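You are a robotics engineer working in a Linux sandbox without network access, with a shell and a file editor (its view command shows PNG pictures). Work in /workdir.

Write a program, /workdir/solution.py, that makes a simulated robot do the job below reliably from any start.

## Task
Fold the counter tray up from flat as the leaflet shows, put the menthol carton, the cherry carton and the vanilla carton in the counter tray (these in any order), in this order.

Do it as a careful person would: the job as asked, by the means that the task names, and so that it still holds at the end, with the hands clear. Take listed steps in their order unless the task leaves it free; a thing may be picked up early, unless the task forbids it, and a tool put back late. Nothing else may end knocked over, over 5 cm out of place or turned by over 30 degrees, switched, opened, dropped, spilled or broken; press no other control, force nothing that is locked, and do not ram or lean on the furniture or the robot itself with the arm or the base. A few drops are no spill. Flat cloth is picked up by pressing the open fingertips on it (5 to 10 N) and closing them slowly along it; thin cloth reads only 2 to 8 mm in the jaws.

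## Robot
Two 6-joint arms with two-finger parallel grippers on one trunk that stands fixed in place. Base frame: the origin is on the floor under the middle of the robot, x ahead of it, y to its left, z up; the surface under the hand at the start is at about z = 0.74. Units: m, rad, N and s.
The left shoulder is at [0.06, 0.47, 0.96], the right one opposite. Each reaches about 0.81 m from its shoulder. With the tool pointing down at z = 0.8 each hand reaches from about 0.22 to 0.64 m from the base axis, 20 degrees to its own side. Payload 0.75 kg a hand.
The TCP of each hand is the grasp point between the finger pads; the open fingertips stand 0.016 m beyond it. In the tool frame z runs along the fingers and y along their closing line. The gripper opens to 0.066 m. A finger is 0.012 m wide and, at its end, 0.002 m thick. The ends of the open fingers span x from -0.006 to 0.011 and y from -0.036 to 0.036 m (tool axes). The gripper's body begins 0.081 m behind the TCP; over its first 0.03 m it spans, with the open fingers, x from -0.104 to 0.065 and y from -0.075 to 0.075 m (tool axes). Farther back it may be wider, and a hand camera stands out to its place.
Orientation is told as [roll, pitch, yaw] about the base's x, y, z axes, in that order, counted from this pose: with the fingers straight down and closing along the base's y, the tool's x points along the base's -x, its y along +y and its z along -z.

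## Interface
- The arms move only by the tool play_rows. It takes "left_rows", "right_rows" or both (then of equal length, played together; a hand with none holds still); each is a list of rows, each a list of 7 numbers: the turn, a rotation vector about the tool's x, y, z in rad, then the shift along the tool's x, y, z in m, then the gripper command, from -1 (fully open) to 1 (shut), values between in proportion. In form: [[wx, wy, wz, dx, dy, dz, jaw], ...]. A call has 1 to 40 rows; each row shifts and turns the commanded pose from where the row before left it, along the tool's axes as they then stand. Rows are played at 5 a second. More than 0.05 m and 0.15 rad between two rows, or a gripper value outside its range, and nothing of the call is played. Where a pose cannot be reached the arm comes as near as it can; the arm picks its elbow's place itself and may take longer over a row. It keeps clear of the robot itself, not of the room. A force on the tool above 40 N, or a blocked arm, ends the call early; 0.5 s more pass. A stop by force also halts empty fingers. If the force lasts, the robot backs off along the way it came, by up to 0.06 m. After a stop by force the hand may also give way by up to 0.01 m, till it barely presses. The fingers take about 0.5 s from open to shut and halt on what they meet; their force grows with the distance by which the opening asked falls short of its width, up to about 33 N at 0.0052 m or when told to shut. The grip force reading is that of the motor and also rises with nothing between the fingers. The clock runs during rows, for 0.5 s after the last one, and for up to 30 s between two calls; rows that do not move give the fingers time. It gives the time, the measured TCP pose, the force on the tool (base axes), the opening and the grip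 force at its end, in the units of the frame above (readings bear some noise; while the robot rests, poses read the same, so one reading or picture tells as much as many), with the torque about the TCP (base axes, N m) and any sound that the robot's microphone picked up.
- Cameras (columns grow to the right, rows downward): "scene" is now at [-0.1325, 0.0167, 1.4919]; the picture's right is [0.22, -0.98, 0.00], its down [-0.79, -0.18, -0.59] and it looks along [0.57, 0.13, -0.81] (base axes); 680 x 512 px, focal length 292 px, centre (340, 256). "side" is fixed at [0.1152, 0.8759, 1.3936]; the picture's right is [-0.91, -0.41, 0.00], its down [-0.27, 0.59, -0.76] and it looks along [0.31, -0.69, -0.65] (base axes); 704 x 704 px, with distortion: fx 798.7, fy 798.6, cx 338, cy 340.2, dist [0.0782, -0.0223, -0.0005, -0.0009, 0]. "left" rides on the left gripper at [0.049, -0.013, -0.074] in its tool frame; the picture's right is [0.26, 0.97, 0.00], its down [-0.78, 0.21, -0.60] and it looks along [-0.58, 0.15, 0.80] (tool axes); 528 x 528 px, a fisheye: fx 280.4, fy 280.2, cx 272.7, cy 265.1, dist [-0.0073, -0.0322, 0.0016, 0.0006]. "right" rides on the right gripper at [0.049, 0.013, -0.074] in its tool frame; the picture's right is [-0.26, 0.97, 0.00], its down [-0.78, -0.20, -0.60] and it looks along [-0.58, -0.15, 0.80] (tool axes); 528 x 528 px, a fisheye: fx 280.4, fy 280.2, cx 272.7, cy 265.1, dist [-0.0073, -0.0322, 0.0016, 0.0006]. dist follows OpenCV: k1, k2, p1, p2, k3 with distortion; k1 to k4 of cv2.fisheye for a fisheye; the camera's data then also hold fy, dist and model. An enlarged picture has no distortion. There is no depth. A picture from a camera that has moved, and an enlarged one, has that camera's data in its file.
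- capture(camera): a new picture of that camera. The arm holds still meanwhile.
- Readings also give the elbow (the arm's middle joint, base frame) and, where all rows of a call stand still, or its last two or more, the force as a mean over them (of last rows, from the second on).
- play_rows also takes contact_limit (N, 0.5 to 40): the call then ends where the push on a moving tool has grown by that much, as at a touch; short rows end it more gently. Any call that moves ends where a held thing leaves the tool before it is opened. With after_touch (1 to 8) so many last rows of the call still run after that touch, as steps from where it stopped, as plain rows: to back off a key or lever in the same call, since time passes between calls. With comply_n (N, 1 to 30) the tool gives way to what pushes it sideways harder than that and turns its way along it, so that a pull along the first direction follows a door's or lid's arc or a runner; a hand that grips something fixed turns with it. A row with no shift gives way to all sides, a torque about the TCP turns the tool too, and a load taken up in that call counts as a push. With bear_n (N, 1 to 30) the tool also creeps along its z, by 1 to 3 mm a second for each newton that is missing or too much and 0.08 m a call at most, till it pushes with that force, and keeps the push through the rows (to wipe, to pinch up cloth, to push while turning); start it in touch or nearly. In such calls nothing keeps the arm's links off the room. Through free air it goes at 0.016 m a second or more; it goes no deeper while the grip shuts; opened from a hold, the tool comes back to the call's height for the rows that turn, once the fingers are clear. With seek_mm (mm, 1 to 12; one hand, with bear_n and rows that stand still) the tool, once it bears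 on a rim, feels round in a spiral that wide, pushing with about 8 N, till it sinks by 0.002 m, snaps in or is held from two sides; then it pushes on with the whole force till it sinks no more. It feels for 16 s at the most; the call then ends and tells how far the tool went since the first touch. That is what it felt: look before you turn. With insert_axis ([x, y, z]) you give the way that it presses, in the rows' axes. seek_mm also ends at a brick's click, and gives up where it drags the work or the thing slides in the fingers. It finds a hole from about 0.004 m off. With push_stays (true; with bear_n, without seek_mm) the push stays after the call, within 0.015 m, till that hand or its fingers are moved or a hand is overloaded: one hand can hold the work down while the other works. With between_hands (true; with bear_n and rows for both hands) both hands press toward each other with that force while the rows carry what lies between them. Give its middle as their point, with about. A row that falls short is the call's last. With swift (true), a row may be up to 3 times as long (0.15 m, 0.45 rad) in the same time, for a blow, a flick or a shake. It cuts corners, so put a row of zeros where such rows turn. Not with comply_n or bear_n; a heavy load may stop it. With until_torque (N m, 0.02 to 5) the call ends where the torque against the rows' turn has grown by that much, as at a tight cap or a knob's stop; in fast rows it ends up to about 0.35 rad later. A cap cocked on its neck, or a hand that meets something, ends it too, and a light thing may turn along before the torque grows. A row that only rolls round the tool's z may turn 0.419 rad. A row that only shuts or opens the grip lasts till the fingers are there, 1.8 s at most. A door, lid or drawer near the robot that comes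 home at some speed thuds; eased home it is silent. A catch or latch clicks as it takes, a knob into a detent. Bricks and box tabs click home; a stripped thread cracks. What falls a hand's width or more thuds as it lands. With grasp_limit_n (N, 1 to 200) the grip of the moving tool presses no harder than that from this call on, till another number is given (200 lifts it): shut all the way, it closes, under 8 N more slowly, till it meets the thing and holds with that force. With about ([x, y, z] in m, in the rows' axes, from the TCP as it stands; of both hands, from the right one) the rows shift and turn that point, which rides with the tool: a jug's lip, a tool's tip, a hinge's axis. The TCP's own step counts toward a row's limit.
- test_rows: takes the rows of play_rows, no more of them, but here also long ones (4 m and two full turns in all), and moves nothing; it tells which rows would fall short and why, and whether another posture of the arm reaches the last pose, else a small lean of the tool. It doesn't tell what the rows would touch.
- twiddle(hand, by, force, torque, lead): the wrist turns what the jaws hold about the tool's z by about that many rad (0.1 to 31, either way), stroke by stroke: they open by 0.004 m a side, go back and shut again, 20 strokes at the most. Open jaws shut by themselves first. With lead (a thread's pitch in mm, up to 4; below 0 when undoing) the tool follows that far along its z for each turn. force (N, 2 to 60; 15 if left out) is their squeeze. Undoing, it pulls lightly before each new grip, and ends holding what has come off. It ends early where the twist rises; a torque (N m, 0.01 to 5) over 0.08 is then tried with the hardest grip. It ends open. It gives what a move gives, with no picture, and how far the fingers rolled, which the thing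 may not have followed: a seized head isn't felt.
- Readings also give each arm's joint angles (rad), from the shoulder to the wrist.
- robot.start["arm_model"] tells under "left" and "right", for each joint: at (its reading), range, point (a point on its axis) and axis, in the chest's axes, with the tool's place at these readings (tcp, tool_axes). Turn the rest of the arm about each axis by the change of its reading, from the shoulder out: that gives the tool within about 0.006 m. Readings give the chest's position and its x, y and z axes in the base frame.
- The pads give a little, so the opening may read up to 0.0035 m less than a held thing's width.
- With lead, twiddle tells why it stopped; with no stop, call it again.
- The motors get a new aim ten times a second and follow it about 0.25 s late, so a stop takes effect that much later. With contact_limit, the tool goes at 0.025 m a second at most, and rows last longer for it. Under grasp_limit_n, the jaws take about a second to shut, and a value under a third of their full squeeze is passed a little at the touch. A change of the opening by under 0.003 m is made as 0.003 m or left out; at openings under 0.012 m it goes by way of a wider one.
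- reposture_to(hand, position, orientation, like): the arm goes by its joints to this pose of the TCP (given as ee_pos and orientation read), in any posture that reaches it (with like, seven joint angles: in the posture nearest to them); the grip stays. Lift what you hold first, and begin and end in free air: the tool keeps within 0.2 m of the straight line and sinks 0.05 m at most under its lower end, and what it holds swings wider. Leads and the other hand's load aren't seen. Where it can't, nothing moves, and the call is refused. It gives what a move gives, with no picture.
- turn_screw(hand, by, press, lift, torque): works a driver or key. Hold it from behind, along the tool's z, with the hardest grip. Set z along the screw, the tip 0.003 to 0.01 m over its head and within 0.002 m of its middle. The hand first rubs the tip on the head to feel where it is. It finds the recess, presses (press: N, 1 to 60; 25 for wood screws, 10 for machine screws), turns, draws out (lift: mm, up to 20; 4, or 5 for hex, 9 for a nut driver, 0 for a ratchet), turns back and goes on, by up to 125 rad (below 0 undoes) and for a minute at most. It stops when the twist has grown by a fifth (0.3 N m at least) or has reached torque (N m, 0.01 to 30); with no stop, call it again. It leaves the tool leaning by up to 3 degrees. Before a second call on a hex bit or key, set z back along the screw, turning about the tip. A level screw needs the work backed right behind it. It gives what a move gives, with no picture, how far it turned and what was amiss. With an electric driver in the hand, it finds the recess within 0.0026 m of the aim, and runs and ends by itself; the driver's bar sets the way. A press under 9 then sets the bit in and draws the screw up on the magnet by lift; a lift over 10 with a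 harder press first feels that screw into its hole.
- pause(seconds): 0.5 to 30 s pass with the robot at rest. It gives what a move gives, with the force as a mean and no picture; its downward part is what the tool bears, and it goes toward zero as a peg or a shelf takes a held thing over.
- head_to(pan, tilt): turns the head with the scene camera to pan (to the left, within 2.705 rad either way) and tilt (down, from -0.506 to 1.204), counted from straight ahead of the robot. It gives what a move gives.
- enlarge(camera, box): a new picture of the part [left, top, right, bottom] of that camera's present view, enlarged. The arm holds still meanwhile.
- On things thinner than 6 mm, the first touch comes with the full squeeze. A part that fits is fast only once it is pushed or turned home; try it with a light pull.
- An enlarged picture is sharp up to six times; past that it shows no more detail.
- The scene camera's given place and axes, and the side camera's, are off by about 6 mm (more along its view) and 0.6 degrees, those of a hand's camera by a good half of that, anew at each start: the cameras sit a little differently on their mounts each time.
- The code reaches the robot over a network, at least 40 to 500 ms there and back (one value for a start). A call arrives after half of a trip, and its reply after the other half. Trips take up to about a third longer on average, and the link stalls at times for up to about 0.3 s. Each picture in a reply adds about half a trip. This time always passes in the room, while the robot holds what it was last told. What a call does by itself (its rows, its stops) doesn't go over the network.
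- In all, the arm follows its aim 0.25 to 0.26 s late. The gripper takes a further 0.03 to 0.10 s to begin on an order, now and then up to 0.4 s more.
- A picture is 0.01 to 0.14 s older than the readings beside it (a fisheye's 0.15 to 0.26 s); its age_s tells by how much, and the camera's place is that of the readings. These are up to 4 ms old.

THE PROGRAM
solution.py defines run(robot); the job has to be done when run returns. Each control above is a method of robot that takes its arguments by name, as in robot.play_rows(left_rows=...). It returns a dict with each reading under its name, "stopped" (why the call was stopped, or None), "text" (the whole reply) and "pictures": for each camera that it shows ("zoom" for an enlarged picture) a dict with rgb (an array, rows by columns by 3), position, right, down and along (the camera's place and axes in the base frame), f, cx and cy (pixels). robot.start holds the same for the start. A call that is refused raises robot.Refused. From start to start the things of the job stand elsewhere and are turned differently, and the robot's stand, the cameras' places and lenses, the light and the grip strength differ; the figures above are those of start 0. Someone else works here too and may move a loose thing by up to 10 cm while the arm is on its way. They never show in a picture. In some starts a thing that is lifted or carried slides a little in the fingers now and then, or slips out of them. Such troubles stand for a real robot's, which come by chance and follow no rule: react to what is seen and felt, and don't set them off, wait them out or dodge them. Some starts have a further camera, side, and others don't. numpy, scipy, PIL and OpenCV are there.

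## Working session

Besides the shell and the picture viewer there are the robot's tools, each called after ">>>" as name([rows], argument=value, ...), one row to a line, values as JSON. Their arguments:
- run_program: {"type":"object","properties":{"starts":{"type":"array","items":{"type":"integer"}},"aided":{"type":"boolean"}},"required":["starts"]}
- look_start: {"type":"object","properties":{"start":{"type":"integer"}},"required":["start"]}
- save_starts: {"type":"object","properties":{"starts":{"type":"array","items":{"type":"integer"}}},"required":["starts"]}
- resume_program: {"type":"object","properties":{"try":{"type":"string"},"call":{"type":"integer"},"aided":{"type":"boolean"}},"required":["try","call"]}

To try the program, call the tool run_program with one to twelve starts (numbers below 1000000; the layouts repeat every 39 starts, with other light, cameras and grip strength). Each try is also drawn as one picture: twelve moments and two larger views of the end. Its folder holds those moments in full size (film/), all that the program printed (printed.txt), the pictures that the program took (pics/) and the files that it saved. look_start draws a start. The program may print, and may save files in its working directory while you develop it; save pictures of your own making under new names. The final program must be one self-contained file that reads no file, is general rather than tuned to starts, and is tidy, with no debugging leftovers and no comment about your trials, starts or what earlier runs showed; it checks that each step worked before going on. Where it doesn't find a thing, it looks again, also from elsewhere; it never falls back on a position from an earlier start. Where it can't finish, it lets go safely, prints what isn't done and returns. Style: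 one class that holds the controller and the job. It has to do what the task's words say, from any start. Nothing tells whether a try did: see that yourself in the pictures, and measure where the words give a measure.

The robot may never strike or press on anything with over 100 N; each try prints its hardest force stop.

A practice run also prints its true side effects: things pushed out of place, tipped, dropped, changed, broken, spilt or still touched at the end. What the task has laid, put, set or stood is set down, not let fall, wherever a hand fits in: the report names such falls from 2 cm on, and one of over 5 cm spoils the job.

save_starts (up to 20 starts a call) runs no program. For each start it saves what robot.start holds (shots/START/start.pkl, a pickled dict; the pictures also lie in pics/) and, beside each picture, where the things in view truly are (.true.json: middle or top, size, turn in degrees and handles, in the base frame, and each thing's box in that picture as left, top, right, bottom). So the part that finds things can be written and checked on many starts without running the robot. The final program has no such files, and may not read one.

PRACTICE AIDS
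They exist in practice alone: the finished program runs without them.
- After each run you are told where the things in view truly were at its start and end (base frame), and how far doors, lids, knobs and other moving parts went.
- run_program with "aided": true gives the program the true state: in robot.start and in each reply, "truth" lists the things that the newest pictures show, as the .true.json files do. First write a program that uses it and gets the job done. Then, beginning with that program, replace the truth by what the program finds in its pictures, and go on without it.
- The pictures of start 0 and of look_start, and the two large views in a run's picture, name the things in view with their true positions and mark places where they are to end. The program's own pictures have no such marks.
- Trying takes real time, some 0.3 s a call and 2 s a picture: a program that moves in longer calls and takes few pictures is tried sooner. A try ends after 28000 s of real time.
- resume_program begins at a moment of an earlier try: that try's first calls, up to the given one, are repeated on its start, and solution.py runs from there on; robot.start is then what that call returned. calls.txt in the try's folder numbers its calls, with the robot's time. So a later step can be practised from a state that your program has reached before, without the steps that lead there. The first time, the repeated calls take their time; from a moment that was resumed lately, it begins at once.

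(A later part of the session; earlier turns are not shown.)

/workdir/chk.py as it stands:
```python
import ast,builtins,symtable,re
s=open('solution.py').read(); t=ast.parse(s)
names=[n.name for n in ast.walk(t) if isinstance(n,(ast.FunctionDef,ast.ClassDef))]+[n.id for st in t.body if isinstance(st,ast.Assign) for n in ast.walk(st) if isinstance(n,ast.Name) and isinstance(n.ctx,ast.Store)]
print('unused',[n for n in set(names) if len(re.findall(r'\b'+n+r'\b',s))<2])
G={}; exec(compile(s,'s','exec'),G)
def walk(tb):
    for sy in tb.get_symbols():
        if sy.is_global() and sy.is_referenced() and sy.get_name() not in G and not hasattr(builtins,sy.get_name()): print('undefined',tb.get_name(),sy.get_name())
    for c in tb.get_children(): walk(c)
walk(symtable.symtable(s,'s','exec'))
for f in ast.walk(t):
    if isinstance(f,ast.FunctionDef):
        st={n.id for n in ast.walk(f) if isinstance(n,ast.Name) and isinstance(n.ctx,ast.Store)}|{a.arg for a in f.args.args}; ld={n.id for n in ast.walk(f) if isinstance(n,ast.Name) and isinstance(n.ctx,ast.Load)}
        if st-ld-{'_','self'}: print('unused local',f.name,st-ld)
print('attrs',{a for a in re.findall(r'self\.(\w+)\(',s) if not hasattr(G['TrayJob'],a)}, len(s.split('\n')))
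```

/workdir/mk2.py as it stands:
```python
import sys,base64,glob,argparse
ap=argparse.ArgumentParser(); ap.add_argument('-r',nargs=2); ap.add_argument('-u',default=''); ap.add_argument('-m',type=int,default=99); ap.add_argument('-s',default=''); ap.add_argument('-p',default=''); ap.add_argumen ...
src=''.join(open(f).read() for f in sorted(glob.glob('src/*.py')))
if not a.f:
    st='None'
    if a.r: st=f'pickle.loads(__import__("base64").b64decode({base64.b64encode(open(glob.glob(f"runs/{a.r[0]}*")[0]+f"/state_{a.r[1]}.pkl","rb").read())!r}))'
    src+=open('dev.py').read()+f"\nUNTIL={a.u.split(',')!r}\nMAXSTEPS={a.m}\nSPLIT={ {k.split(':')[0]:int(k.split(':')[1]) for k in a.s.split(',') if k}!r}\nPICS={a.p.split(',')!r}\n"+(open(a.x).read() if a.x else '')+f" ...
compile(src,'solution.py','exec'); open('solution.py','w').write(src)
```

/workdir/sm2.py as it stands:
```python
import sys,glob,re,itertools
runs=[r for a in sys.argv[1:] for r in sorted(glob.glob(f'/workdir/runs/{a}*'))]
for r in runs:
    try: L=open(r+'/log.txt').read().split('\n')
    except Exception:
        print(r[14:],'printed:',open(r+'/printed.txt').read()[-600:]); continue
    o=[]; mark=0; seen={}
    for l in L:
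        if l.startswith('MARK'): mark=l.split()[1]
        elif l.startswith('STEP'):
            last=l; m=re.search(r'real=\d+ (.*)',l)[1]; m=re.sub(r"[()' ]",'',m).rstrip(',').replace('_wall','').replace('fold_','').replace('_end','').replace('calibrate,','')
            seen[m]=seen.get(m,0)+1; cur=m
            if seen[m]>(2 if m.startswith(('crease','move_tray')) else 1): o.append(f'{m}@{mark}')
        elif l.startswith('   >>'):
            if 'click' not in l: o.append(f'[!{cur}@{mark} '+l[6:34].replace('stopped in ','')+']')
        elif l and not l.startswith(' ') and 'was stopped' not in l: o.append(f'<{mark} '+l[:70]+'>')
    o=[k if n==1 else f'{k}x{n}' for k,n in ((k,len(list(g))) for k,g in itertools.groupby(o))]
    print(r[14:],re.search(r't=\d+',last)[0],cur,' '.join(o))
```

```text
truly, at the end (base frame, m): counter tray middle [0.396, 0.0, 0.741], turned 90.0 degrees; menthol carton middle [0.397, 0.067, 0.765], turned 0.0 degrees; counter tray inside top [0.392, 0.0, 0.743], turned 90.0 degrees; cherry carton middle [0.399, -0.064, 0.765], turned -180.0 degrees; vanilla carton middle [0.397, 0.0, 0.765], turned 1.0 degrees; counter tray left wall top middle [0.396, -0.113, 0.794], turned to 91.3 degrees (shut 90.0, open 0.0); counter tray right wall top middle [0.396, 0.113, 0.794], turned to 91.1 degrees (shut 90.0, open 0.0); counter tray left outer wall middle [0.396, -0.116, 0.768], turned to 89.5 degrees (shut 90.0, open 0.0); counter tray left back ear middle [0.361, -0.112, 0.767], turned to 89.5 degrees (shut 90.0, open 0.0); counter tray right outer wall middle [0.396, 0.116, 0.768], turned to 89.5 degrees (shut 90.0, open 0.0); counter tray left inner wall middle [0.396, -0.109, 0.768], turned to 87.9 degrees (shut 90.0, open 0.0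); counter tray right back ear middle [0.361, 0.113, 0.767], turned to 89.5 degrees (shut 90.0, open 0.0); counter tray left front ear middle [0.43, -0.112, 0.767], turned to 89.5 degrees (shut 90.0, open 0.0); counter tray right inner wall middle [0.396, 0.109, 0.768], turned to 88.1 degrees (shut 90.0, open 0.0); counter tray right front ear middle [0.431, 0.113, 0.767], turned to 89.5 degrees (shut 90.0, open 0.0)
truly, parts that move: counter tray left wall top turns from 90 (shut) to 0 (open) degrees: 0 at the start, 0 to 99.5 on the way, 91.3 at the end; counter tray left front ear turns from 90 (shut) to 0 (open) degrees: 0 at the start, -43.5 to 168.7 on the way, 89.5 at the end; counter tray left inner wall turns from 90 (shut) to 0 (open) degrees: 0 at the start, 0 to 110.6 on the way, 87.9 at the end; counter tray left outer wall turns from 90 (shut) to 0 (open) degrees: 0 at the start, -2.7 to 90.5 on the way, 89.5 at the end; counter tray left back ear turns from 90 (shut) to 0 (open) degrees: 0 at the start, -57.9 to 157 on the way, 89.5 at the end; counter tray right back ear turns from 90 (shut) to 0 (open) degrees: 0 at the start, -57.9 to 165.2 on the way, 89.5 at the end; counter tray front wall turns from 90 (shut) to 0 (open) degrees: 0 at the start, 0 to 151.1 on the way, 89.4 at the end; counter tray right outer wall turns from 90 (shut) to 0 (open) degrees: 0 at the start, -1.9 to 90.5 on the way, 89.5 at the end

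start 147: the program ran to its end; ended at 1104 s after 590 calls; force stops 2, the hardest at 40 N; side effects: none; picture: runs/110_start147/film.png
truly, at the start (base frame, m): counter tray middle [0.501, -0.033, 0.741], turned -76.0 degrees; menthol carton middle [0.569, 0.308, 0.762], turned 69.0 degrees; counter tray inside top [0.504, -0.032, 0.743], turned -76.0 degrees; cherry carton middle [0.614, -0.325, 0.762], turned -20.0 degrees; vanilla carton middle [0.296, -0.152, 0.762], turned -124.0 degrees; counter tray right front ear middle [0.45, -0.189, 0.741], turned to 0.0 degrees (shut 90.0, open 0.0); counter tray left front ear middle [0.383, 0.081, 0.741], turned to 0.0 degrees (shut 90.0, open 0.0); counter tray left inner wall middle [0.452, 0.163, 0.741], turned to 0.0 degrees (shut 90.0, open 0.0); counter tray left wall top middle [0.459, 0.134, 0.741], turned to 0.0 degrees (shut 90.0, open 0.0); counter tray left outer wall middle [0.466, 0.105, 0.741], turned to 0.0 degrees (shut 90.0, open 0.0); counter tray front wall middle [0.415, -0.054, 0.741], turned to 0.0 degrees (shut 90.0, open 0.0); counter tray right outer wall middle [0.535, -0.171, 0.741], turned to 0.0 degrees (shut 90.0, open 0.0); counter tray right wall top middle [0.542, -0.2, 0.741], turned to 0.0 degrees (shut 90.0, open 0.0); counter tray right inner wall middle [0.549, -0.229, 0.741], turned to 0.0 degrees (shut 90.0, open 0.0); counter tray left back ear middle [0.551, 0.123, 0.741], turned to 0.0 degrees (shut 90.0, open 0.0); counter tray right back ear middle [0.619, -0.147, 0.741], turned to 0.0 degrees (shut 90.0, open 0.0)
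truly, at the end (base frame, m): counter tray middle [0.396, -0.03, 0.741], turned -88.0 degrees; menthol carton middle [0.389, 0.036, 0.765], turned 2.0 degrees; counter tray inside top [0.4, -0.03, 0.743], turned -88.0 degrees; cherry carton middle [0.399, -0.095, 0.765], turned -179.0 degrees; vanilla carton middle [0.396, -0.033, 0.765], turned -178.0 degrees; counter tray right wall top middle [0.4, -0.143, 0.795], turned to 90.3 degrees (shut 90.0, open 0.0); counter tray right outer wall middle [0.4, -0.146, 0.768], turned to 89.5 degrees (shut 90.0, open 0.0); counter tray right front ear middle [0.365, -0.144, 0.767], turned to 89.5 degrees (shut 90.0, open 0.0); counter tray right inner wall middle [0.4, -0.139, 0.768], turned to 89.0 degrees (shut 90.0, open 0.0); counter tray right back ear middle [0.434, -0.141, 0.767], turned to 89.5 degrees (shut 90.0, open 0.0); counter tray left wall top middle [0.391, 0.083, 0.795], turned to 89.3 degrees (shut 90.0, open 0.0); counter tray left outer wall middle [0.391, 0.086, 0.768], turned to 89.5 degrees (shut 90.0, open 0.0); counter tray left front ear middle [0.357, 0.081, 0.767], turned to 89.5 degrees (shut 90.0, open 0.0); counter tray left back ear middle [0.426, 0.084, 0.767], turned to 89.5 degrees (shut 90.0, open 0.0); counter tray left inner wall middle [0.392, 0.079, 0.769], turned to 90.0 degrees (shut 90.0, open 0.0)
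truly, parts that move: counter tray right front ear turns from 90 (shut) to 0 (open) degrees: 0 at the start, -56.4 to 161.6 on the way, 89.5 at the end; counter tray left front ear turns from 90 (shut) to 0 (open) degrees: 0 at the start, -56.4 to 162.1 on the way, 89.5 at the end; counter tray left inner wall turns from 90 (shut) to 0 (open) degrees: 0 at the start, -0.5 to 109.3 on the way, 90 at the end; counter tray left wall top turns from 90 (shut) to 0 (open) degrees: 0 at the start, -1 to 99 on the way, 89.3 at the end; counter tray left outer wall turns from 90 (shut) to 0 (open) degrees: 0 at the start, -2.2 to 90.6 on the way, 89.5 at the end; counter tray front wall turns from 90 (shut) to 0 (open) degrees: 0 at the start, 0 to 154.4 on the way, 89.4 at the end; counter tray right outer wall turns from 90 (shut) to 0 (open) degrees: 0 at the start, -1 to 90.5 on the way, 89.5 at the end; counter tray right wall top turns from 90 (shut) to 0 (open) degrees: 0 at the start, -0.6 to 99.4 on the way, 90.3 at the end

start 148: the program ran to its end; ended at 1156 s after 629 calls; force stops 1, the hardest at 40 N; side effects: none; picture: runs/110_start148/film.png
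truly, at the start (base frame, m): counter tray middle [0.362, -0.005, 0.741], turned 145.0 degrees; menthol carton middle [0.447, 0.291, 0.762], turned 140.0 degrees; counter tray inside top [0.36, -0.008, 0.743], turned 145.0 degrees; cherry carton middle [0.509, -0.393, 0.762], turned 64.0 degrees; vanilla carton middle [0.323, -0.29, 0.762], turned -29.0 degrees; counter tray left back ear middle [0.427, -0.156, 0.741], turned to 0.0 degrees (shut 90.0, open 0.0); counter tray back wall middle [0.312, -0.077, 0.741], turned to 0.0 degrees (shut 90.0, open 0.0); counter tray left outer wall middle [0.479, -0.087, 0.741], turned to 0.0 degrees (shut 90.0, open 0.0); counter tray left wall top middle [0.504, -0.104, 0.741], turned to 0.0 degrees (shut 90.0, open 0.0); counter tray left inner wall middle [0.528, -0.12, 0.741], turned to 0.0 degrees (shut 90.0, open 0.0); counter tray right outer wall middle [0.245, 0.076, 0.741], turned to 0.0 degrees (shut 90.0, open 0.0); counter tray right wall top middle [0.221, 0.094, 0.741], turned to 0.0 degrees (shut 90.0, open 0.0); counter tray right front ear middle [0.297, 0.146, 0.741], turned to 0.0 degrees (shut 90.0, open 0.0); counter tray right inner wall middle [0.197, 0.11, 0.741], turned to 0.0 degrees (shut 90.0, open 0.0); counter tray right back ear middle [0.198, 0.004, 0.741], turned to 0.0 degrees (shut 90.0, open 0.0); counter tray front wall middle [0.413, 0.067, 0.741], turned to 0.0 degrees (shut 90.0, open 0.0)
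truly, at the end (base frame, m): counter tray middle [0.386, 0.003, 0.741], turned 92.0 degrees; menthol carton middle [0.381, 0.07, 0.765], turned -179.0 degrees; counter tray inside top [0.382, 0.003, 0.743], turned 92.0 degrees; cherry carton middle [0.388, -0.061, 0.765], turned 1.0 degrees; vanilla carton middle [0.384, 0.002, 0.765], turned 2.0 degrees; counter tray right wall top middle [0.382, 0.116, 0.794], turned to 91.8 degrees (shut 90.0, open 0.0); counter tray left wall top middle [0.389, -0.109, 0.794], turned to 91.8 degrees (shut 90.0, open 0.0); counter tray right outer wall middle [0.382, 0.119, 0.768], turned to 89.5 degrees (shut 90.0, open 0.0); counter tray right back ear middle [0.348, 0.115, 0.767], turned to 89.5 degrees (shut 90.0, open 0.0); counter tray right front ear middle [0.417, 0.117, 0.767], turned to 89.5 degrees (shut 90.0, open 0.0); counter tray left outer wall middle [0.389, -0.113, 0.768], turned to 89.5 degrees (shut 90.0, open 0.0); counter tray right inner wall middle [0.382, 0.112, 0.768], turned to 87.4 degrees (shut 90.0, open 0.0); counter tray left back ear middle [0.355, -0.11, 0.767], turned to 89.5 degrees (shut 90.0, open 0.0); counter tray left inner wall middle [0.389, -0.106, 0.768], turned to 87.4 degrees (shut 90.0, open 0.0); counter tray left front ear middle [0.424, -0.108, 0.767], turned to 89.5 degrees (shut 90.0, open 0.0)
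truly, parts that move: counter tray left back ear turns from 90 (shut) to 0 (open) degrees: 0 at the start, -55.1 to 165.3 on the way, 89.5 at the end; counter tray back wall turns from 90 (shut) to 0 (open) degrees: 0 at the start, 0 to 153.9 on the way, 89.3 at the end; counter tray left outer wall turns from 90 (shut) to 0 (open) degrees: 0 at the start, -2.7 to 90.5 on the way, 89.5 at the end; counter tray left wall top turns from 90 (shut) to 0 (open) degrees: 0 at the start, -0.2 to 99.5 on the way, 91.8 at the end; counter tray left inner wall turns from 90 (shut) to 0 (open) degrees: 0 at the start, -0.1 to 111.2 on the way, 87.4 at the end; counter tray right outer wall turns from 90 (shut) to 0 (open) degrees: 0 at the start, -2.6 to 90.5 on the way, 89.5 at the end; counter tray right wall top turns from 90 (shut) to 0 (open) degrees: 0 at the start, -0.8 to 99.3 on the way, 91.8 at the end; counter tray right front ear turns from 90 (shut) to 0 (open) degrees: 0 at the start, -56.2 to 171.1 on the way, 89.5 at the end

start 149: the program ran to its end; ended at 1006 s after 546 calls; force stops 0; side effects: none; picture: runs/110_start149/film.png
truly, at the start (base frame, m): counter tray middle [0.449, 0.042, 0.741], turned -93.0 degrees; menthol carton middle [0.436, 0.339, 0.762], turned -152.0 degrees; counter tray inside top [0.453, 0.041, 0.743], turned -93.0 degrees; cherry carton middle [0.539, -0.28, 0.762], turned 152.0 degrees; vanilla carton middle [0.345, -0.265, 0.762], turned 62.0 degrees; counter tray right front ear middle [0.356, -0.094, 0.741], turned to 0.0 degrees (shut 90.0, open 0.0); counter tray left front ear middle [0.368, 0.185, 0.741], turned to 0.0 degrees (shut 90.0, open 0.0); counter tray right wall top middle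 [0.441, -0.131, 0.741], turned to 0.0 degrees (shut 90.0, open 0.0); counter tray right outer wall middle [0.443, -0.101, 0.741], turned to 0.0 degrees (shut 90.0, open 0.0); counter tray front wall middle [0.361, 0.046, 0.741], turned to 0.0 degrees (shut 90.0, open 0.0); counter tray right inner wall middle [0.44, -0.16, 0.741], turned to 0.0 degrees (shut 90.0, open 0.0); counter tray left outer wall middle [0.455, 0.184, 0.741], turned to 0.0 degrees (shut 90.0, open 0.0); counter tray left wall top middle [0.457, 0.214, 0.741], turned to 0.0 degrees (shut 90.0, open 0.0); counter tray left inner wall middle [0.458, 0.243, 0.741], turned to 0.0 degrees (shut 90.0, open 0.0); counter tray right back ear middle [0.529, -0.102, 0.741], turned to 0.0 degrees (shut 90.0, open 0.0); counter tray left back ear middle [0.542, 0.177, 0.741], turned to 0.0 degrees (shut 90.0, open 0.0)
truly, at the end (base frame, m): counter tray middle [0.393, -0.001, 0.741], turned -90.0 degrees; menthol carton middle [0.392, 0.063, 0.765], turned -179.0 degrees; counter tray inside top [0.397, -0.001, 0.743], turned -90.0 degrees; cherry carton middle [0.393, -0.065, 0.765], turned -1.0 degrees; vanilla carton middle [0.395, -0.002, 0.765], turned -179.0 degrees; counter tray left wall top middle [0.393, 0.112, 0.794], turned to 90.9 degrees (shut 90.0, open 0.0); counter tray right wall top middle [0.394, -0.114, 0.794], turned to 90.8 degrees (shut 90.0, open 0.0); counter tray left outer wall middle [0.393, 0.115, 0.768], turned to 89.5 degrees (shut 90.0, open 0.0); counter tray right outer wall middle [0.394, -0.117, 0.768], turned to 89.5 degrees (shut 90.0, open 0.0); counter tray left front ear middle [0.358, 0.112, 0.767], turned to 89.5 degrees (shut 90.0, open 0.0); counter tray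 right front ear middle [0.359, -0.114, 0.767], turned to 89.5 degrees (shut 90.0, open 0.0); counter tray left inner wall middle [0.393, 0.108, 0.768], turned to 88.3 degrees (shut 90.0, open 0.0); counter tray right inner wall middle [0.394, -0.11, 0.768], turned to 88.4 degrees (shut 90.0, open 0.0); counter tray left back ear middle [0.427, 0.112, 0.767], turned to 89.5 degrees (shut 90.0, open 0.0); counter tray right back ear middle [0.428, -0.113, 0.767], turned to 89.5 degrees (shut 90.0, open 0.0)
truly, parts that move: counter tray right front ear turns from 90 (shut) to 0 (open) degrees: 0 at the start, -69.1 to 158.6 on the way, 89.5 at the end; counter tray left front ear turns from 90 (shut) to 0 (open) degrees: 0 at the start, -69.1 to 159 on the way, 89.5 at the end; counter tray right wall top turns from 90 (shut) to 0 (open) degrees: 0 at the start, 0 to 99.6 on the way, 90.8 at the end; counter tray right outer wall turns from 90 (shut) to 0 (open) degrees: 0 at the start, -3.3 to 90.5 on the way, 89.5 at the end; counter tray front wall turns from 90 (shut) to 0 (open) degrees: 0 at the start, 0 to 158.3 on the way, 89.4 at the end; counter tray right inner wall turns from 90 (shut) to 0 (open) degrees: 0 at the start, 0 to 112.3 on the way, 88.4 at the end; counter tray left outer wall turns from 90 (shut) to 0 (open) degrees: 0 at the start, -1.1 to 90.5 on the way, 89.5 at the end; counter tray left wall top turns from 90 (shut) to 0 (open) degrees: 0 at the start, -0.5 to 99.3 on the way, 90.9 at the end

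start 170: the program ran to its end; ended at 1124 s after 587 calls; force stops 0; side effects: none; picture: runs/110_start170/film.png
truly, at the start (base frame, m): counter tray middle [0.291, -0.067, 0.741], turned -70.0 degrees; menthol carton middle [0.436, 0.209, 0.762], turned 9.0 degrees; counter tray inside top [0.295, -0.065, 0.743], turned -70.0 degrees; cherry carton middle [0.334, -0.387, 0.762], turned 48.0 degrees; vanilla carton middle [0.488, -0.312, 0.762], turned 163.0 degrees; counter tray left back ear middle [0.326, 0.094, 0.741], turned to 0.0 degrees (shut 90.0, open 0.0); counter tray back wall middle [0.374, -0.037, 0.741], turned to 0.0 degrees (shut 90.0, open 0.0); counter tray left outer wall middle [0.244, 0.068, 0.741], turned to 0.0 degrees (shut 90.0, open 0.0); counter tray left wall top middle [0.234, 0.096, 0.741], turned to 0.0 degrees (shut 90.0, open 0.0); counter tray left inner wall middle [0.224, 0.124, 0.741], turned to 0.0 degrees (shut 90.0, open 0.0); counter tray left front ear middle [0.163, 0.036, 0.741], turned to 0.0 degrees (shut 90.0, open 0.0); counter tray front wall middle [0.208, -0.096, 0.741], turned to 0.0 degrees (shut 90.0, open 0.0); counter tray leaflet middle [0.629, 0.01, 0.873], turned -82.0 degrees; counter tray right back ear middle [0.42, -0.169, 0.741], turned to 0.0 degrees (shut 90.0, open 0.0); counter tray right inner wall middle [0.359, -0.257, 0.741], turned to 0.0 degrees (shut 90.0, open 0.0); counter tray right wall top middle [0.349, -0.229, 0.741], turned to 0.0 degrees (shut 90.0, open 0.0)
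truly, at the end (base frame, m): counter tray middle [0.391, 0.007, 0.741], turned -82.0 degrees; menthol carton middle [0.385, 0.07, 0.765], turned -173.0 degrees; counter tray inside top [0.395, 0.008, 0.743], turned -82.0 degrees; cherry carton middle [0.402, -0.056, 0.765], turned 7.0 degrees; vanilla carton middle [0.393, 0.007, 0.765], turned -172.0 degrees; counter tray left wall top middle [0.376, 0.119, 0.795], turned to 90.1 degrees (shut 90.0, open 0.0); counter tray left outer wall middle [0.376, 0.122, 0.768], turned to 89.5 degrees (shut 90.0, open 0.0); counter tray left back ear middle [0.411, 0.123, 0.767], turned to 89.5 degrees (shut 90.0, open 0.0); counter tray left inner wall middle [0.377, 0.115, 0.768], turned to 89.2 degrees (shut 90.0, open 0.0); counter tray right wall top middle [0.406, -0.105, 0.794], turned to 90.9 degrees (shut 90.0, open 0.0); counter tray left front ear middle [0.342, 0.114, 0.767], turned to 89.5 degrees (shut 90.0, open 0.0); counter tray right front ear middle [0.372, -0.109, 0.767], turned to 89.5 degrees (shut 90.0, open 0.0); counter tray right outer wall middle [0.407, -0.108, 0.768], turned to 89.5 degrees (shut 90.0, open 0.0); counter tray right inner wall middle [0.406, -0.101, 0.768], turned to 88.3 degrees (shut 90.0, open 0.0); counter tray right back ear middle [0.44, -0.1, 0.767], turned to 89.5 degrees (shut 90.0, open 0.0)
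truly, parts that move: counter tray left back ear turns from 90 (shut) to 0 (open) degrees: 0 at the start, -40.7 to 169 on the way, 89.5 at the end; counter tray back wall turns from 90 (shut) to 0 (open) degrees: 0 at the start, 0 to 150.3 on the way, 89.4 at the end; counter tray left outer wall turns from 90 (shut) to 0 (open) degrees: 0 at the start, -3.5 to 90.5 on the way, 89.5 at the end; counter tray left wall top turns from 90 (shut) to 0 (open) degrees: 0 at the start, -1 to 99.4 on the way, 90.1 at the end; counter tray left inner wall turns from 90 (shut) to 0 (open) degrees: 0 at the start, -0.5 to 110.8 on the way, 89.2 at the end; counter tray left front ear turns from 90 (shut) to 0 (open) degrees: 0 at the start, -61.6 to 162.9 on the way, 89.5 at the end; counter tray front wall turns from 90 (shut) to 0 (open) degrees: 0 at the start, 0 to 156 on the way, 89.3 at the end; counter tray right back ear turns from 90 (shut) to 0 (open) degrees: 0 at the start, -40.7 to 169.6 on the way, 89.5 at the end
```

```bash
cd /workdir; python3 sm2.py 110 | cut -c1-330; for s in 145 147 148; do echo == $s; grep -n -B4 -A1 "passed its limit" runs/110_start$s/log.txt | grep -v "the move was stopped" | sed -E 's/ [lr][bf]e=(8[0-9]|90)//g' | cut -c1-190 | head -14; done
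```

```text
110_start141 t=1149 None crease,-1@218 crease,-1@236 crease,1@295 crease,1@313 move_tray@376
110_start142 t=1039 None crease,-1@216 crease,-1@234 [!roll,1@412 row 4 (left hand)]
110_start143 t=1270 None crease,-1@202 move_tray@261 crease,1@273 crease,1@292
110_start144 t=1110 None crease,-1@215 crease,-1@233 crease,1@293 move_tray@311 crease,1@323
110_start145 t=1173 None [!scoop,-1@160 row 19 (right han] move_tray@180 crease,-1@235 crease,-1@253 move_tray@356 move_tray@432 move_tray@507
110_start146 t=1090 None crease,-1@186 crease,-1@204 crease,1@263 move_tray@464
110_start147 t=1103 None crease,-1@203 crease,1@262 [!roll,1@399 row 2 (right hand] roll,1@421 [!roll,-1@474 row 2 (left hand)] roll,-1@496
110_start148 t=1156 None [!move_tray@57 left hand out of reach, appr] [!move_tray@71 left hand out of reach, appr] move_tray@86 move_tray@99 crease,-1@245 crease,-1@263 crease,1@323 [!roll,-1@513 row 1 (left hand)] roll,-1@535
110_start149 t=1005 None crease,-1@188 crease,-1@207
110_start170 t=1123 None crease,-1@215 crease,-1@233 crease,1@292 move_tray@355
== 145
134-  172 press<hold_down r@[-30,-25,8] e[-0.6 -1.6 -3.9] F[4,6,22] g0 (404,-6,91,t0) bw=23 fw=66
135-  look 173 True (406.8,-2.6,91.5)  | true (404,-6,91,t0)
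136-  174 travel<work_wall l@[58,-121,80] e[-0.8  2.5 -1.8] F[-2,1,3] g60 
137-  175 go<work_wall l@[28,-121,10] e[-0.8  1.4 -0.2] F[-11,8,3] g60 
138:   >> stopped in row 19 (right hand): the force on the tool passed its limit at 40 N (the readings are from after the stop); the commanded pose is now the measured on
139-  178 scoop_wall<attempt l@[26,-23,43] e[ 1.1 -0.8 -0. ] F[6,-5,-1] g60 r@[-30,-24,6] e[ 0.2 -0.9 -0.2] F[0,-2,0] g0 (370,-19,104,t0) bw=47 fw=65
141-  179 lift<recover l@[26,-23,125] e[ 0.6  0.3 -2.2] F[-1,2,-4] g60 (370,-19,104,t0) bw=47 fw=65
== 147
344-  look 411 True (396.8,-10.9,91.2)  | true (395,-15,91,t0)
345-  413 go<roll_end l@[207,0,48] e[-1.   2.   0.3] F[-6,4,4] g24 
346-  414 roll_end<attempt l@[92,0,13] e[ 1.6 -1.8  2.8] F[8,-12,-2] g61 (395,-16,91,t0) bw=87 fw=88 liw=58 low=90 lwt=99
347-  415 pinch_home<roll_end l@[124,0,19] e[ 0.5 -2.   1.5] F[-8,10,3] g33 (394,-14,91,t0) bw=87 fw=88 liw=60 low=89 lwt=98
348:   >> stopped in row 2 (right hand): the force on the tool passed its limit at 40 N (the readings are from after the stop); the commanded pose is now the measured one
349-  418 pinch_home<roll_end l@[107,-1,19] e[1.4 0.2 0.9] F[2,-2,-1] g25 (395,-15,91,t1) bw=87 fw=87 lbe=92 lfe=92 liw=82 low=90 lwt=82
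350-  419 roll_end<attempt l@[107,-1,19] e[ 0.9 -0.5  1. ] F[-2,3,-2] g66 (396,-25,91,t0) bw=87 fw=87 liw=43 low=55 lwt=54
351-  420 lift<roll_end l@[107,-1,101] e[ 1.6 -1.  -0.5] F[-2,2,-4] g66 (396,-25,91,t0) bw=87 fw=87 liw=43 low=51 lwt=54
353-  421 lift<recover r@[-45,0,89] e[1.5 0.  0.3] F[-1,-2,-5] g0 (396,-25,91,t0) bw=87 fw=87 liw=43 low=51 lwt=54
--
407-  485 press<hold_down l@[44,-2,7] e[-0.  -0.6 -0.6] F[5,-7,18] g0 (397,-24,93,t0) bw=88 fw=89 liw=90 low=89 lwt=89 row=38
408-  look 486 True (399.0,-19.5,92.8)  | true (397,-24,93,t0)
409-  488 go<roll_end r@[-206,0,50] e[-0.6 -0.8 -0.8] F[-7,-2,3] g25 
410-  489 roll_end<attempt r@[-92,0,13] e[-0.1  1.4  2.8] F[7,10,-3] g60 (397,-24,93,t0) bw=88 fw=89 liw=90 low=89 lwt=89 riw=57 row=90 rwt=99
== 148
454-  look 525 True (385.9,-9.1,92.9)  | true (386,-7,92,t0)
455-  527 go<roll_end r@[-206,0,49] e[-0.8 -1.1 -0.9] F[-5,-2,4] g25 
456-  528 roll_end<attempt r@[-92,0,13] e[1.5 1.9 4. ] F[6,9,0] g60 (386,-7,92,t0) bw=89 fw=88 liw=57 low=90 lwt=100 riw=87 row=90 rwt=92
457-  529 pinch_home<roll_end r@[-124,0,19] e[1.1 0.9 1.5] F[-6,-8,3] g33 (385,-7,92,t0) bw=89 fw=88 liw=63 low=89 lwt=97 riw=87 row=90 rwt=92
458:   >> stopped in row 1 (left hand): the force on the tool passed its limit at 40 N (the readings are from after the stop); the commanded pose is now the measured one
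459-  532 pinch_home<roll_end r@[-106,-1,17] e[0.1 0.1 0.1] F[-1,1,0] g28 (385,-8,92,t0) bw=89 fw=88 liw=69 low=90 lwt=91 riw=87 row=90 rwt=92
460-  533 roll_end<attempt r@[-106,-1,17] e[-0.2  0.5  0.1] F[0,0,-1] g66 (385,3,92,t0) bw=89 fw=88 liw=36 low=56 lwt=54 riw=87 row=90 rwt=92
461-  534 lift<roll_end r@[-106,-1,99] e[ 0.5 -0.1 -1. ] F[0,0,-5] g66 (385,3,92,t0) bw=89 fw=88 liw=36 low=51 lwt=54 riw=87 row=90 rwt=92
463-  535 lift<recover l@[47,-1,89] e[-0.1  1.  -1.4] F[-1,2,-6] g0 (385,3,92,t0) bw=89 fw=88 liw=36 low=51 lwt=54 riw=87 row=90 rwt=92
```

```bash
cd /workdir; python3 mk2.py -f; python3 chk.py | tail -2; awk 'length>120' solution.py | wc -l; grep -n "open(\|truth\|pickle" solution.py; cp solution.py final_111.py; rm -rf src_111; cp -r src src_111; md5sum solution.py
```

```text
undefined top z
attrs set() 1702
0
6751cab245dcc1e8c090c6df686e80da  solution.py
```

>>> run_program(starts=[150,151,152,153,154,155,180,182,186,187,188,209], aided=false)

```text
start 150: the program ran to its end; ended at 1201 s after 526 calls; force stops 0; side effects: none; picture: runs/111_start150/film.png
truly, at the start (base frame, m): counter tray middle [0.383, 0.014, 0.741], turned 88.0 degrees; menthol carton middle [0.546, 0.413, 0.762], turned -117.0 degrees; counter tray inside top [0.379, 0.014, 0.743], turned 88.0 degrees; cherry carton middle [0.604, -0.29, 0.762], turned 134.0 degrees; vanilla carton middle [0.396, -0.309, 0.762], turned -142.0 degrees; counter tray left wall top middle [0.379, -0.159, 0.741], turned to 0.0 degrees (shut 90.0, open 0.0); counter tray left inner wall middle [0.378, -0.188, 0.741], turned to 0.0 degrees (shut 90.0, open 0.0); counter tray left outer wall middle [0.38, -0.129, 0.741], turned to 0.0 degrees (shut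 90.0, open 0.0); counter tray left front ear middle [0.466, -0.128, 0.741], turned to 0.0 degrees (shut 90.0, open 0.0); counter tray left back ear middle [0.293, -0.123, 0.741], turned to 0.0 degrees (shut 90.0, open 0.0); counter tray front wall middle [0.472, 0.011, 0.741], turned to 0.0 degrees (shut 90.0, open 0.0); counter tray back wall middle [0.295, 0.016, 0.741], turned to 0.0 degrees (shut 90.0, open 0.0); counter tray right back ear middle [0.3, 0.156, 0.741], turned to 0.0 degrees (shut 90.0, open 0.0); counter tray right outer wall middle [0.387, 0.156, 0.741], turned to 0.0 degrees (shut 90.0, open 0.0); counter tray right wall top middle [0.388, 0.186, 0.741], turned to 0.0 degrees (shut 90.0, open 0.0); counter tray right inner wall middle [0.389, 0.215, 0.741], turned to 0.0 degrees (shut 90.0, open 0.0)
truly, at the end (base frame, m): counter tray middle [0.39, -0.003, 0.741], turned 87.0 degrees; menthol carton middle [0.39, 0.064, 0.765], turned 177.0 degrees; counter tray inside top [0.386, -0.002, 0.743], turned 87.0 degrees; cherry carton middle [0.387, -0.069, 0.765], turned -1.0 degrees; vanilla carton middle [0.389, -0.003, 0.765], turned -1.0 degrees; counter tray left wall top middle [0.384, -0.115, 0.794], turned to 90.7 degrees (shut 90.0, open 0.0); counter tray right wall top middle [0.395, 0.11, 0.795], turned to 89.3 degrees (shut 90.0, open 0.0); counter tray left outer wall middle [0.384, -0.118, 0.768], turned to 89.5 degrees (shut 90.0, open 0.0); counter tray right outer wall middle [0.395, 0.113, 0.768], turned to 89.5 degrees (shut 90.0, open 0.0); counter tray right back ear middle [0.36, 0.112, 0.767], turned to 89.5 degrees (shut 90.0, open 0.0); counter tray left back ear middle [0.35, -0.113, 0.767], turned to 89.5 degrees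 (shut 90.0, open 0.0); counter tray left inner wall middle [0.384, -0.111, 0.768], turned to 88.6 degrees (shut 90.0, open 0.0); counter tray left front ear middle [0.419, -0.117, 0.767], turned to 89.5 degrees (shut 90.0, open 0.0); counter tray right inner wall middle [0.395, 0.106, 0.769], turned to 90.0 degrees (shut 90.0, open 0.0)
truly, parts that move: counter tray left wall top turns from 90 (shut) to 0 (open) degrees: 0 at the start, -0.1 to 99.5 on the way, 90.7 at the end; counter tray left inner wall turns from 90 (shut) to 0 (open) degrees: 0 at the start, -0.1 to 109.9 on the way, 88.6 at the end; counter tray left outer wall turns from 90 (shut) to 0 (open) degrees: 0 at the start, -0.8 to 90.5 on the way, 89.5 at the end; counter tray left front ear turns from 90 (shut) to 0 (open) degrees: 0 at the start, -35.3 to 168 on the way, 89.5 at the end; counter tray left back ear turns from 90 (shut) to 0 (open) degrees: 0 at the start, -55.3 to 158.7 on the way, 89.5 at the end; counter tray front wall turns from 90 (shut) to 0 (open) degrees: 0 at the start, 0 to 148.9 on the way, 89.4 at the end; counter tray back wall turns from 90 (shut) to 0 (open) degrees: 0 at the start, 0 to 154.1 on the way, 89.4 at the end; counter tray right back ear turns from 90 (shut) to 0 (open) degrees: 0 at the start, -55.3 to 163 on the way, 89.5 at the end

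start 151: the program ran to its end; ended at 1062 s after 543 calls; force stops 0; side effects: none; picture: runs/111_start151/film.png
truly, at the start (base frame, m): counter tray middle [0.351, -0.113, 0.741], turned -100.0 degrees; menthol carton middle [0.455, 0.331, 0.762], turned -129.0 degrees; counter tray inside top [0.355, -0.114, 0.743], turned -100.0 degrees; cherry carton middle [0.526, -0.27, 0.762], turned 90.0 degrees; vanilla carton middle [0.606, -0.238, 0.762], turned -133.0 degrees; counter tray left wall top middle [0.379, 0.057, 0.741], turned to 0.0 degrees (shut 90.0, open 0.0); counter tray left inner wall middle [0.384, 0.086, 0.741], turned to 0.0 degrees (shut 90.0, open 0.0); counter tray left outer wall middle [0.374, 0.028, 0.741], turned to 0.0 degrees (shut 90.0, open 0.0); counter tray left front ear middle [0.288, 0.039, 0.741], turned to 0.0 degrees (shut 90.0, open 0.0); counter tray left back ear middle [0.46, 0.01, 0.741], turned to 0.0 degrees (shut 90.0, open 0.0); counter tray front wall middle [0.264, -0.098, 0.741], turned to 0.0 degrees (shut 90.0, open 0.0); counter tray back wall middle [0.438, -0.128, 0.741], turned to 0.0 degrees (shut 90.0, open 0.0); counter tray right outer wall middle [0.327, -0.253, 0.741], turned to 0.0 degrees (shut 90.0, open 0.0); counter tray right front ear middle [0.242, -0.236, 0.741], turned to 0.0 degrees (shut 90.0, open 0.0); counter tray right wall top middle [0.322, -0.283, 0.741], turned to 0.0 degrees (shut 90.0, open 0.0); counter tray right inner wall middle [0.317, -0.312, 0.741], turned to 0.0 degrees (shut 90.0, open 0.0)
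truly, at the end (base frame, m): counter tray middle [0.389, -0.005, 0.741], turned -92.0 degrees; menthol carton middle [0.393, 0.061, 0.765], turned 177.0 degrees; counter tray inside top [0.393, -0.005, 0.743], turned -92.0 degrees; cherry carton middle [0.388, -0.071, 0.765], turned -2.0 degrees; vanilla carton middle [0.389, -0.006, 0.765], turned 178.0 degrees; counter tray right wall top middle [0.386, -0.118, 0.794], turned to 92.6 degrees (shut 90.0, open 0.0); counter tray left wall top middle [0.393, 0.107, 0.794], turned to 92.2 degrees (shut 90.0, open 0.0); counter tray right outer wall middle [0.385, -0.121, 0.768], turned to 89.5 degrees (shut 90.0, open 0.0); counter tray right front ear middle [0.351, -0.117, 0.767], turned to 89.5 degrees (shut 90.0, open 0.0); counter tray right inner wall middle [0.386, -0.114, 0.768], turned to 86.7 degrees (shut 90.0, open 0.0); counter tray right back ear middle [0.42, -0.119, 0.767], turned to 89.5 degrees (shut 90.0, open 0.0); counter tray left outer wall middle [0.393, 0.111, 0.768], turned to 89.5 degrees (shut 90.0, open 0.0); counter tray left front ear middle [0.359, 0.108, 0.767], turned to 89.5 degrees (shut 90.0, open 0.0); counter tray left inner wall middle [0.393, 0.104, 0.768], turned to 87.0 degrees (shut 90.0, open 0.0); counter tray left back ear middle [0.428, 0.106, 0.767], turned to 89.5 degrees (shut 90.0, open 0.0)
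truly, parts that move: counter tray left wall top turns from 90 (shut) to 0 (open) degrees: 0 at the start, -0.7 to 99.2 on the way, 92.2 at the end; counter tray left inner wall turns from 90 (shut) to 0 (open) degrees: 0 at the start, -0.3 to 109.8 on the way, 87 at the end; counter tray left outer wall turns from 90 (shut) to 0 (open) degrees: 0 at the start, -1.4 to 90.5 on the way, 89.5 at the end; counter tray left front ear turns from 90 (shut) to 0 (open) degrees: 0 at the start, -60.1 to 163.5 on the way, 89.5 at the end; counter tray left back ear turns from 90 (shut) to 0 (open) degrees: 0 at the start, -47.5 to 168.9 on the way, 89.5 at the end; counter tray front wall turns from 90 (shut) to 0 (open) degrees: 0 at the start, 0 to 155.4 on the way, 89.4 at the end; counter tray back wall turns from 90 (shut) to 0 (open) degrees: 0 at the start, 0 to 152.1 on the way, 89.4 at the end; counter tray right outer wall turns from 90 (shut) to 0 (open) degrees: 0 at the start, -1.7 to 90.5 on the way, 89.5 at the end

start 152: the program ran to its end; ended at 1100 s after 609 calls; force stops 0; side effects: none; picture: runs/111_start152/film.png
truly, at the start (base frame, m): counter tray middle [0.42, -0.008, 0.741], turned 120.0 degrees; menthol carton middle [0.403, 0.336, 0.762], turned 138.0 degrees; counter tray inside top [0.416, -0.01, 0.743], turned 120.0 degrees; cherry carton middle [0.497, -0.284, 0.762], turned -141.0 degrees; vanilla carton middle [0.349, -0.291, 0.762], turned 112.0 degrees; counter tray right outer wall middle [0.348, 0.114, 0.741], turned to 0.0 degrees (shut 90.0, open 0.0); counter tray right back ear middle [0.274, 0.068, 0.741], turned to 0.0 degrees (shut 90.0, open 0.0); counter tray right wall top middle [0.332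, 0.14, 0.741], turned to 0.0 degrees (shut 90.0, open 0.0); counter tray left back ear middle [0.416, -0.173, 0.741], turned to 0.0 degrees (shut 90.0, open 0.0); counter tray right inner wall middle [0.318, 0.166, 0.741], turned to 0.0 degrees (shut 90.0, open 0.0); counter tray right front ear middle [0.424, 0.156, 0.741], turned to 0.0 degrees (shut 90.0, open 0.0); counter tray back wall middle [0.344, -0.053, 0.741], turned to 0.0 degrees (shut 90.0, open 0.0); counter tray front wall middle [0.496, 0.036, 0.741], turned to 0.0 degrees (shut 90.0, open 0.0); counter tray left outer wall middle [0.492, -0.131, 0.741], turned to 0.0 degrees (shut 90.0, open 0.0); counter tray left wall top middle [0.507, -0.157, 0.741], turned to 0.0 degrees (shut 90.0, open 0.0); counter tray left inner wall middle [0.522, -0.182, 0.741], turned to 0.0 degrees (shut 90.0, open 0.0)
truly, at the end (base frame, m): counter tray middle [0.387, -0.013, 0.741], turned 92.0 degrees; menthol carton middle [0.382, 0.051, 0.765], turned -178.0 degrees; counter tray inside top [0.383, -0.013, 0.743], turned 92.0 degrees; cherry carton middle [0.388, -0.076, 0.765], turned -177.0 degrees; vanilla carton middle [0.387, -0.014, 0.765], turned -177.0 degrees; counter tray left wall top middle [0.391, -0.126, 0.795], turned to 90.4 degrees (shut 90.0, open 0.0); counter tray left outer wall middle [0.392, -0.129, 0.768], turned to 89.5 degrees (shut 90.0, open 0.0); counter tray left back ear middle [0.357, -0.127, 0.767], turned to 89.5 degrees (shut 90.0, open 0.0); counter tray right wall top middle [0.382, 0.1, 0.795], turned to 90.1 degrees (shut 90.0, open 0.0); counter tray left inner wall middle [0.391, -0.122, 0.768], turned to 88.8 degrees (shut 90.0, open 0.0); counter tray left front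 ear middle [0.426, -0.124, 0.767], turned to 89.5 degrees (shut 90.0, open 0.0); counter tray right outer wall middle [0.382, 0.103, 0.768], turned to 89.5 degrees (shut 90.0, open 0.0); counter tray right back ear middle [0.347, 0.098, 0.767], turned to 89.5 degrees (shut 90.0, open 0.0); counter tray right front ear middle [0.416, 0.101, 0.767], turned to 89.5 degrees (shut 90.0, open 0.0); counter tray right inner wall middle [0.382, 0.096, 0.768], turned to 89.2 degrees (shut 90.0, open 0.0)
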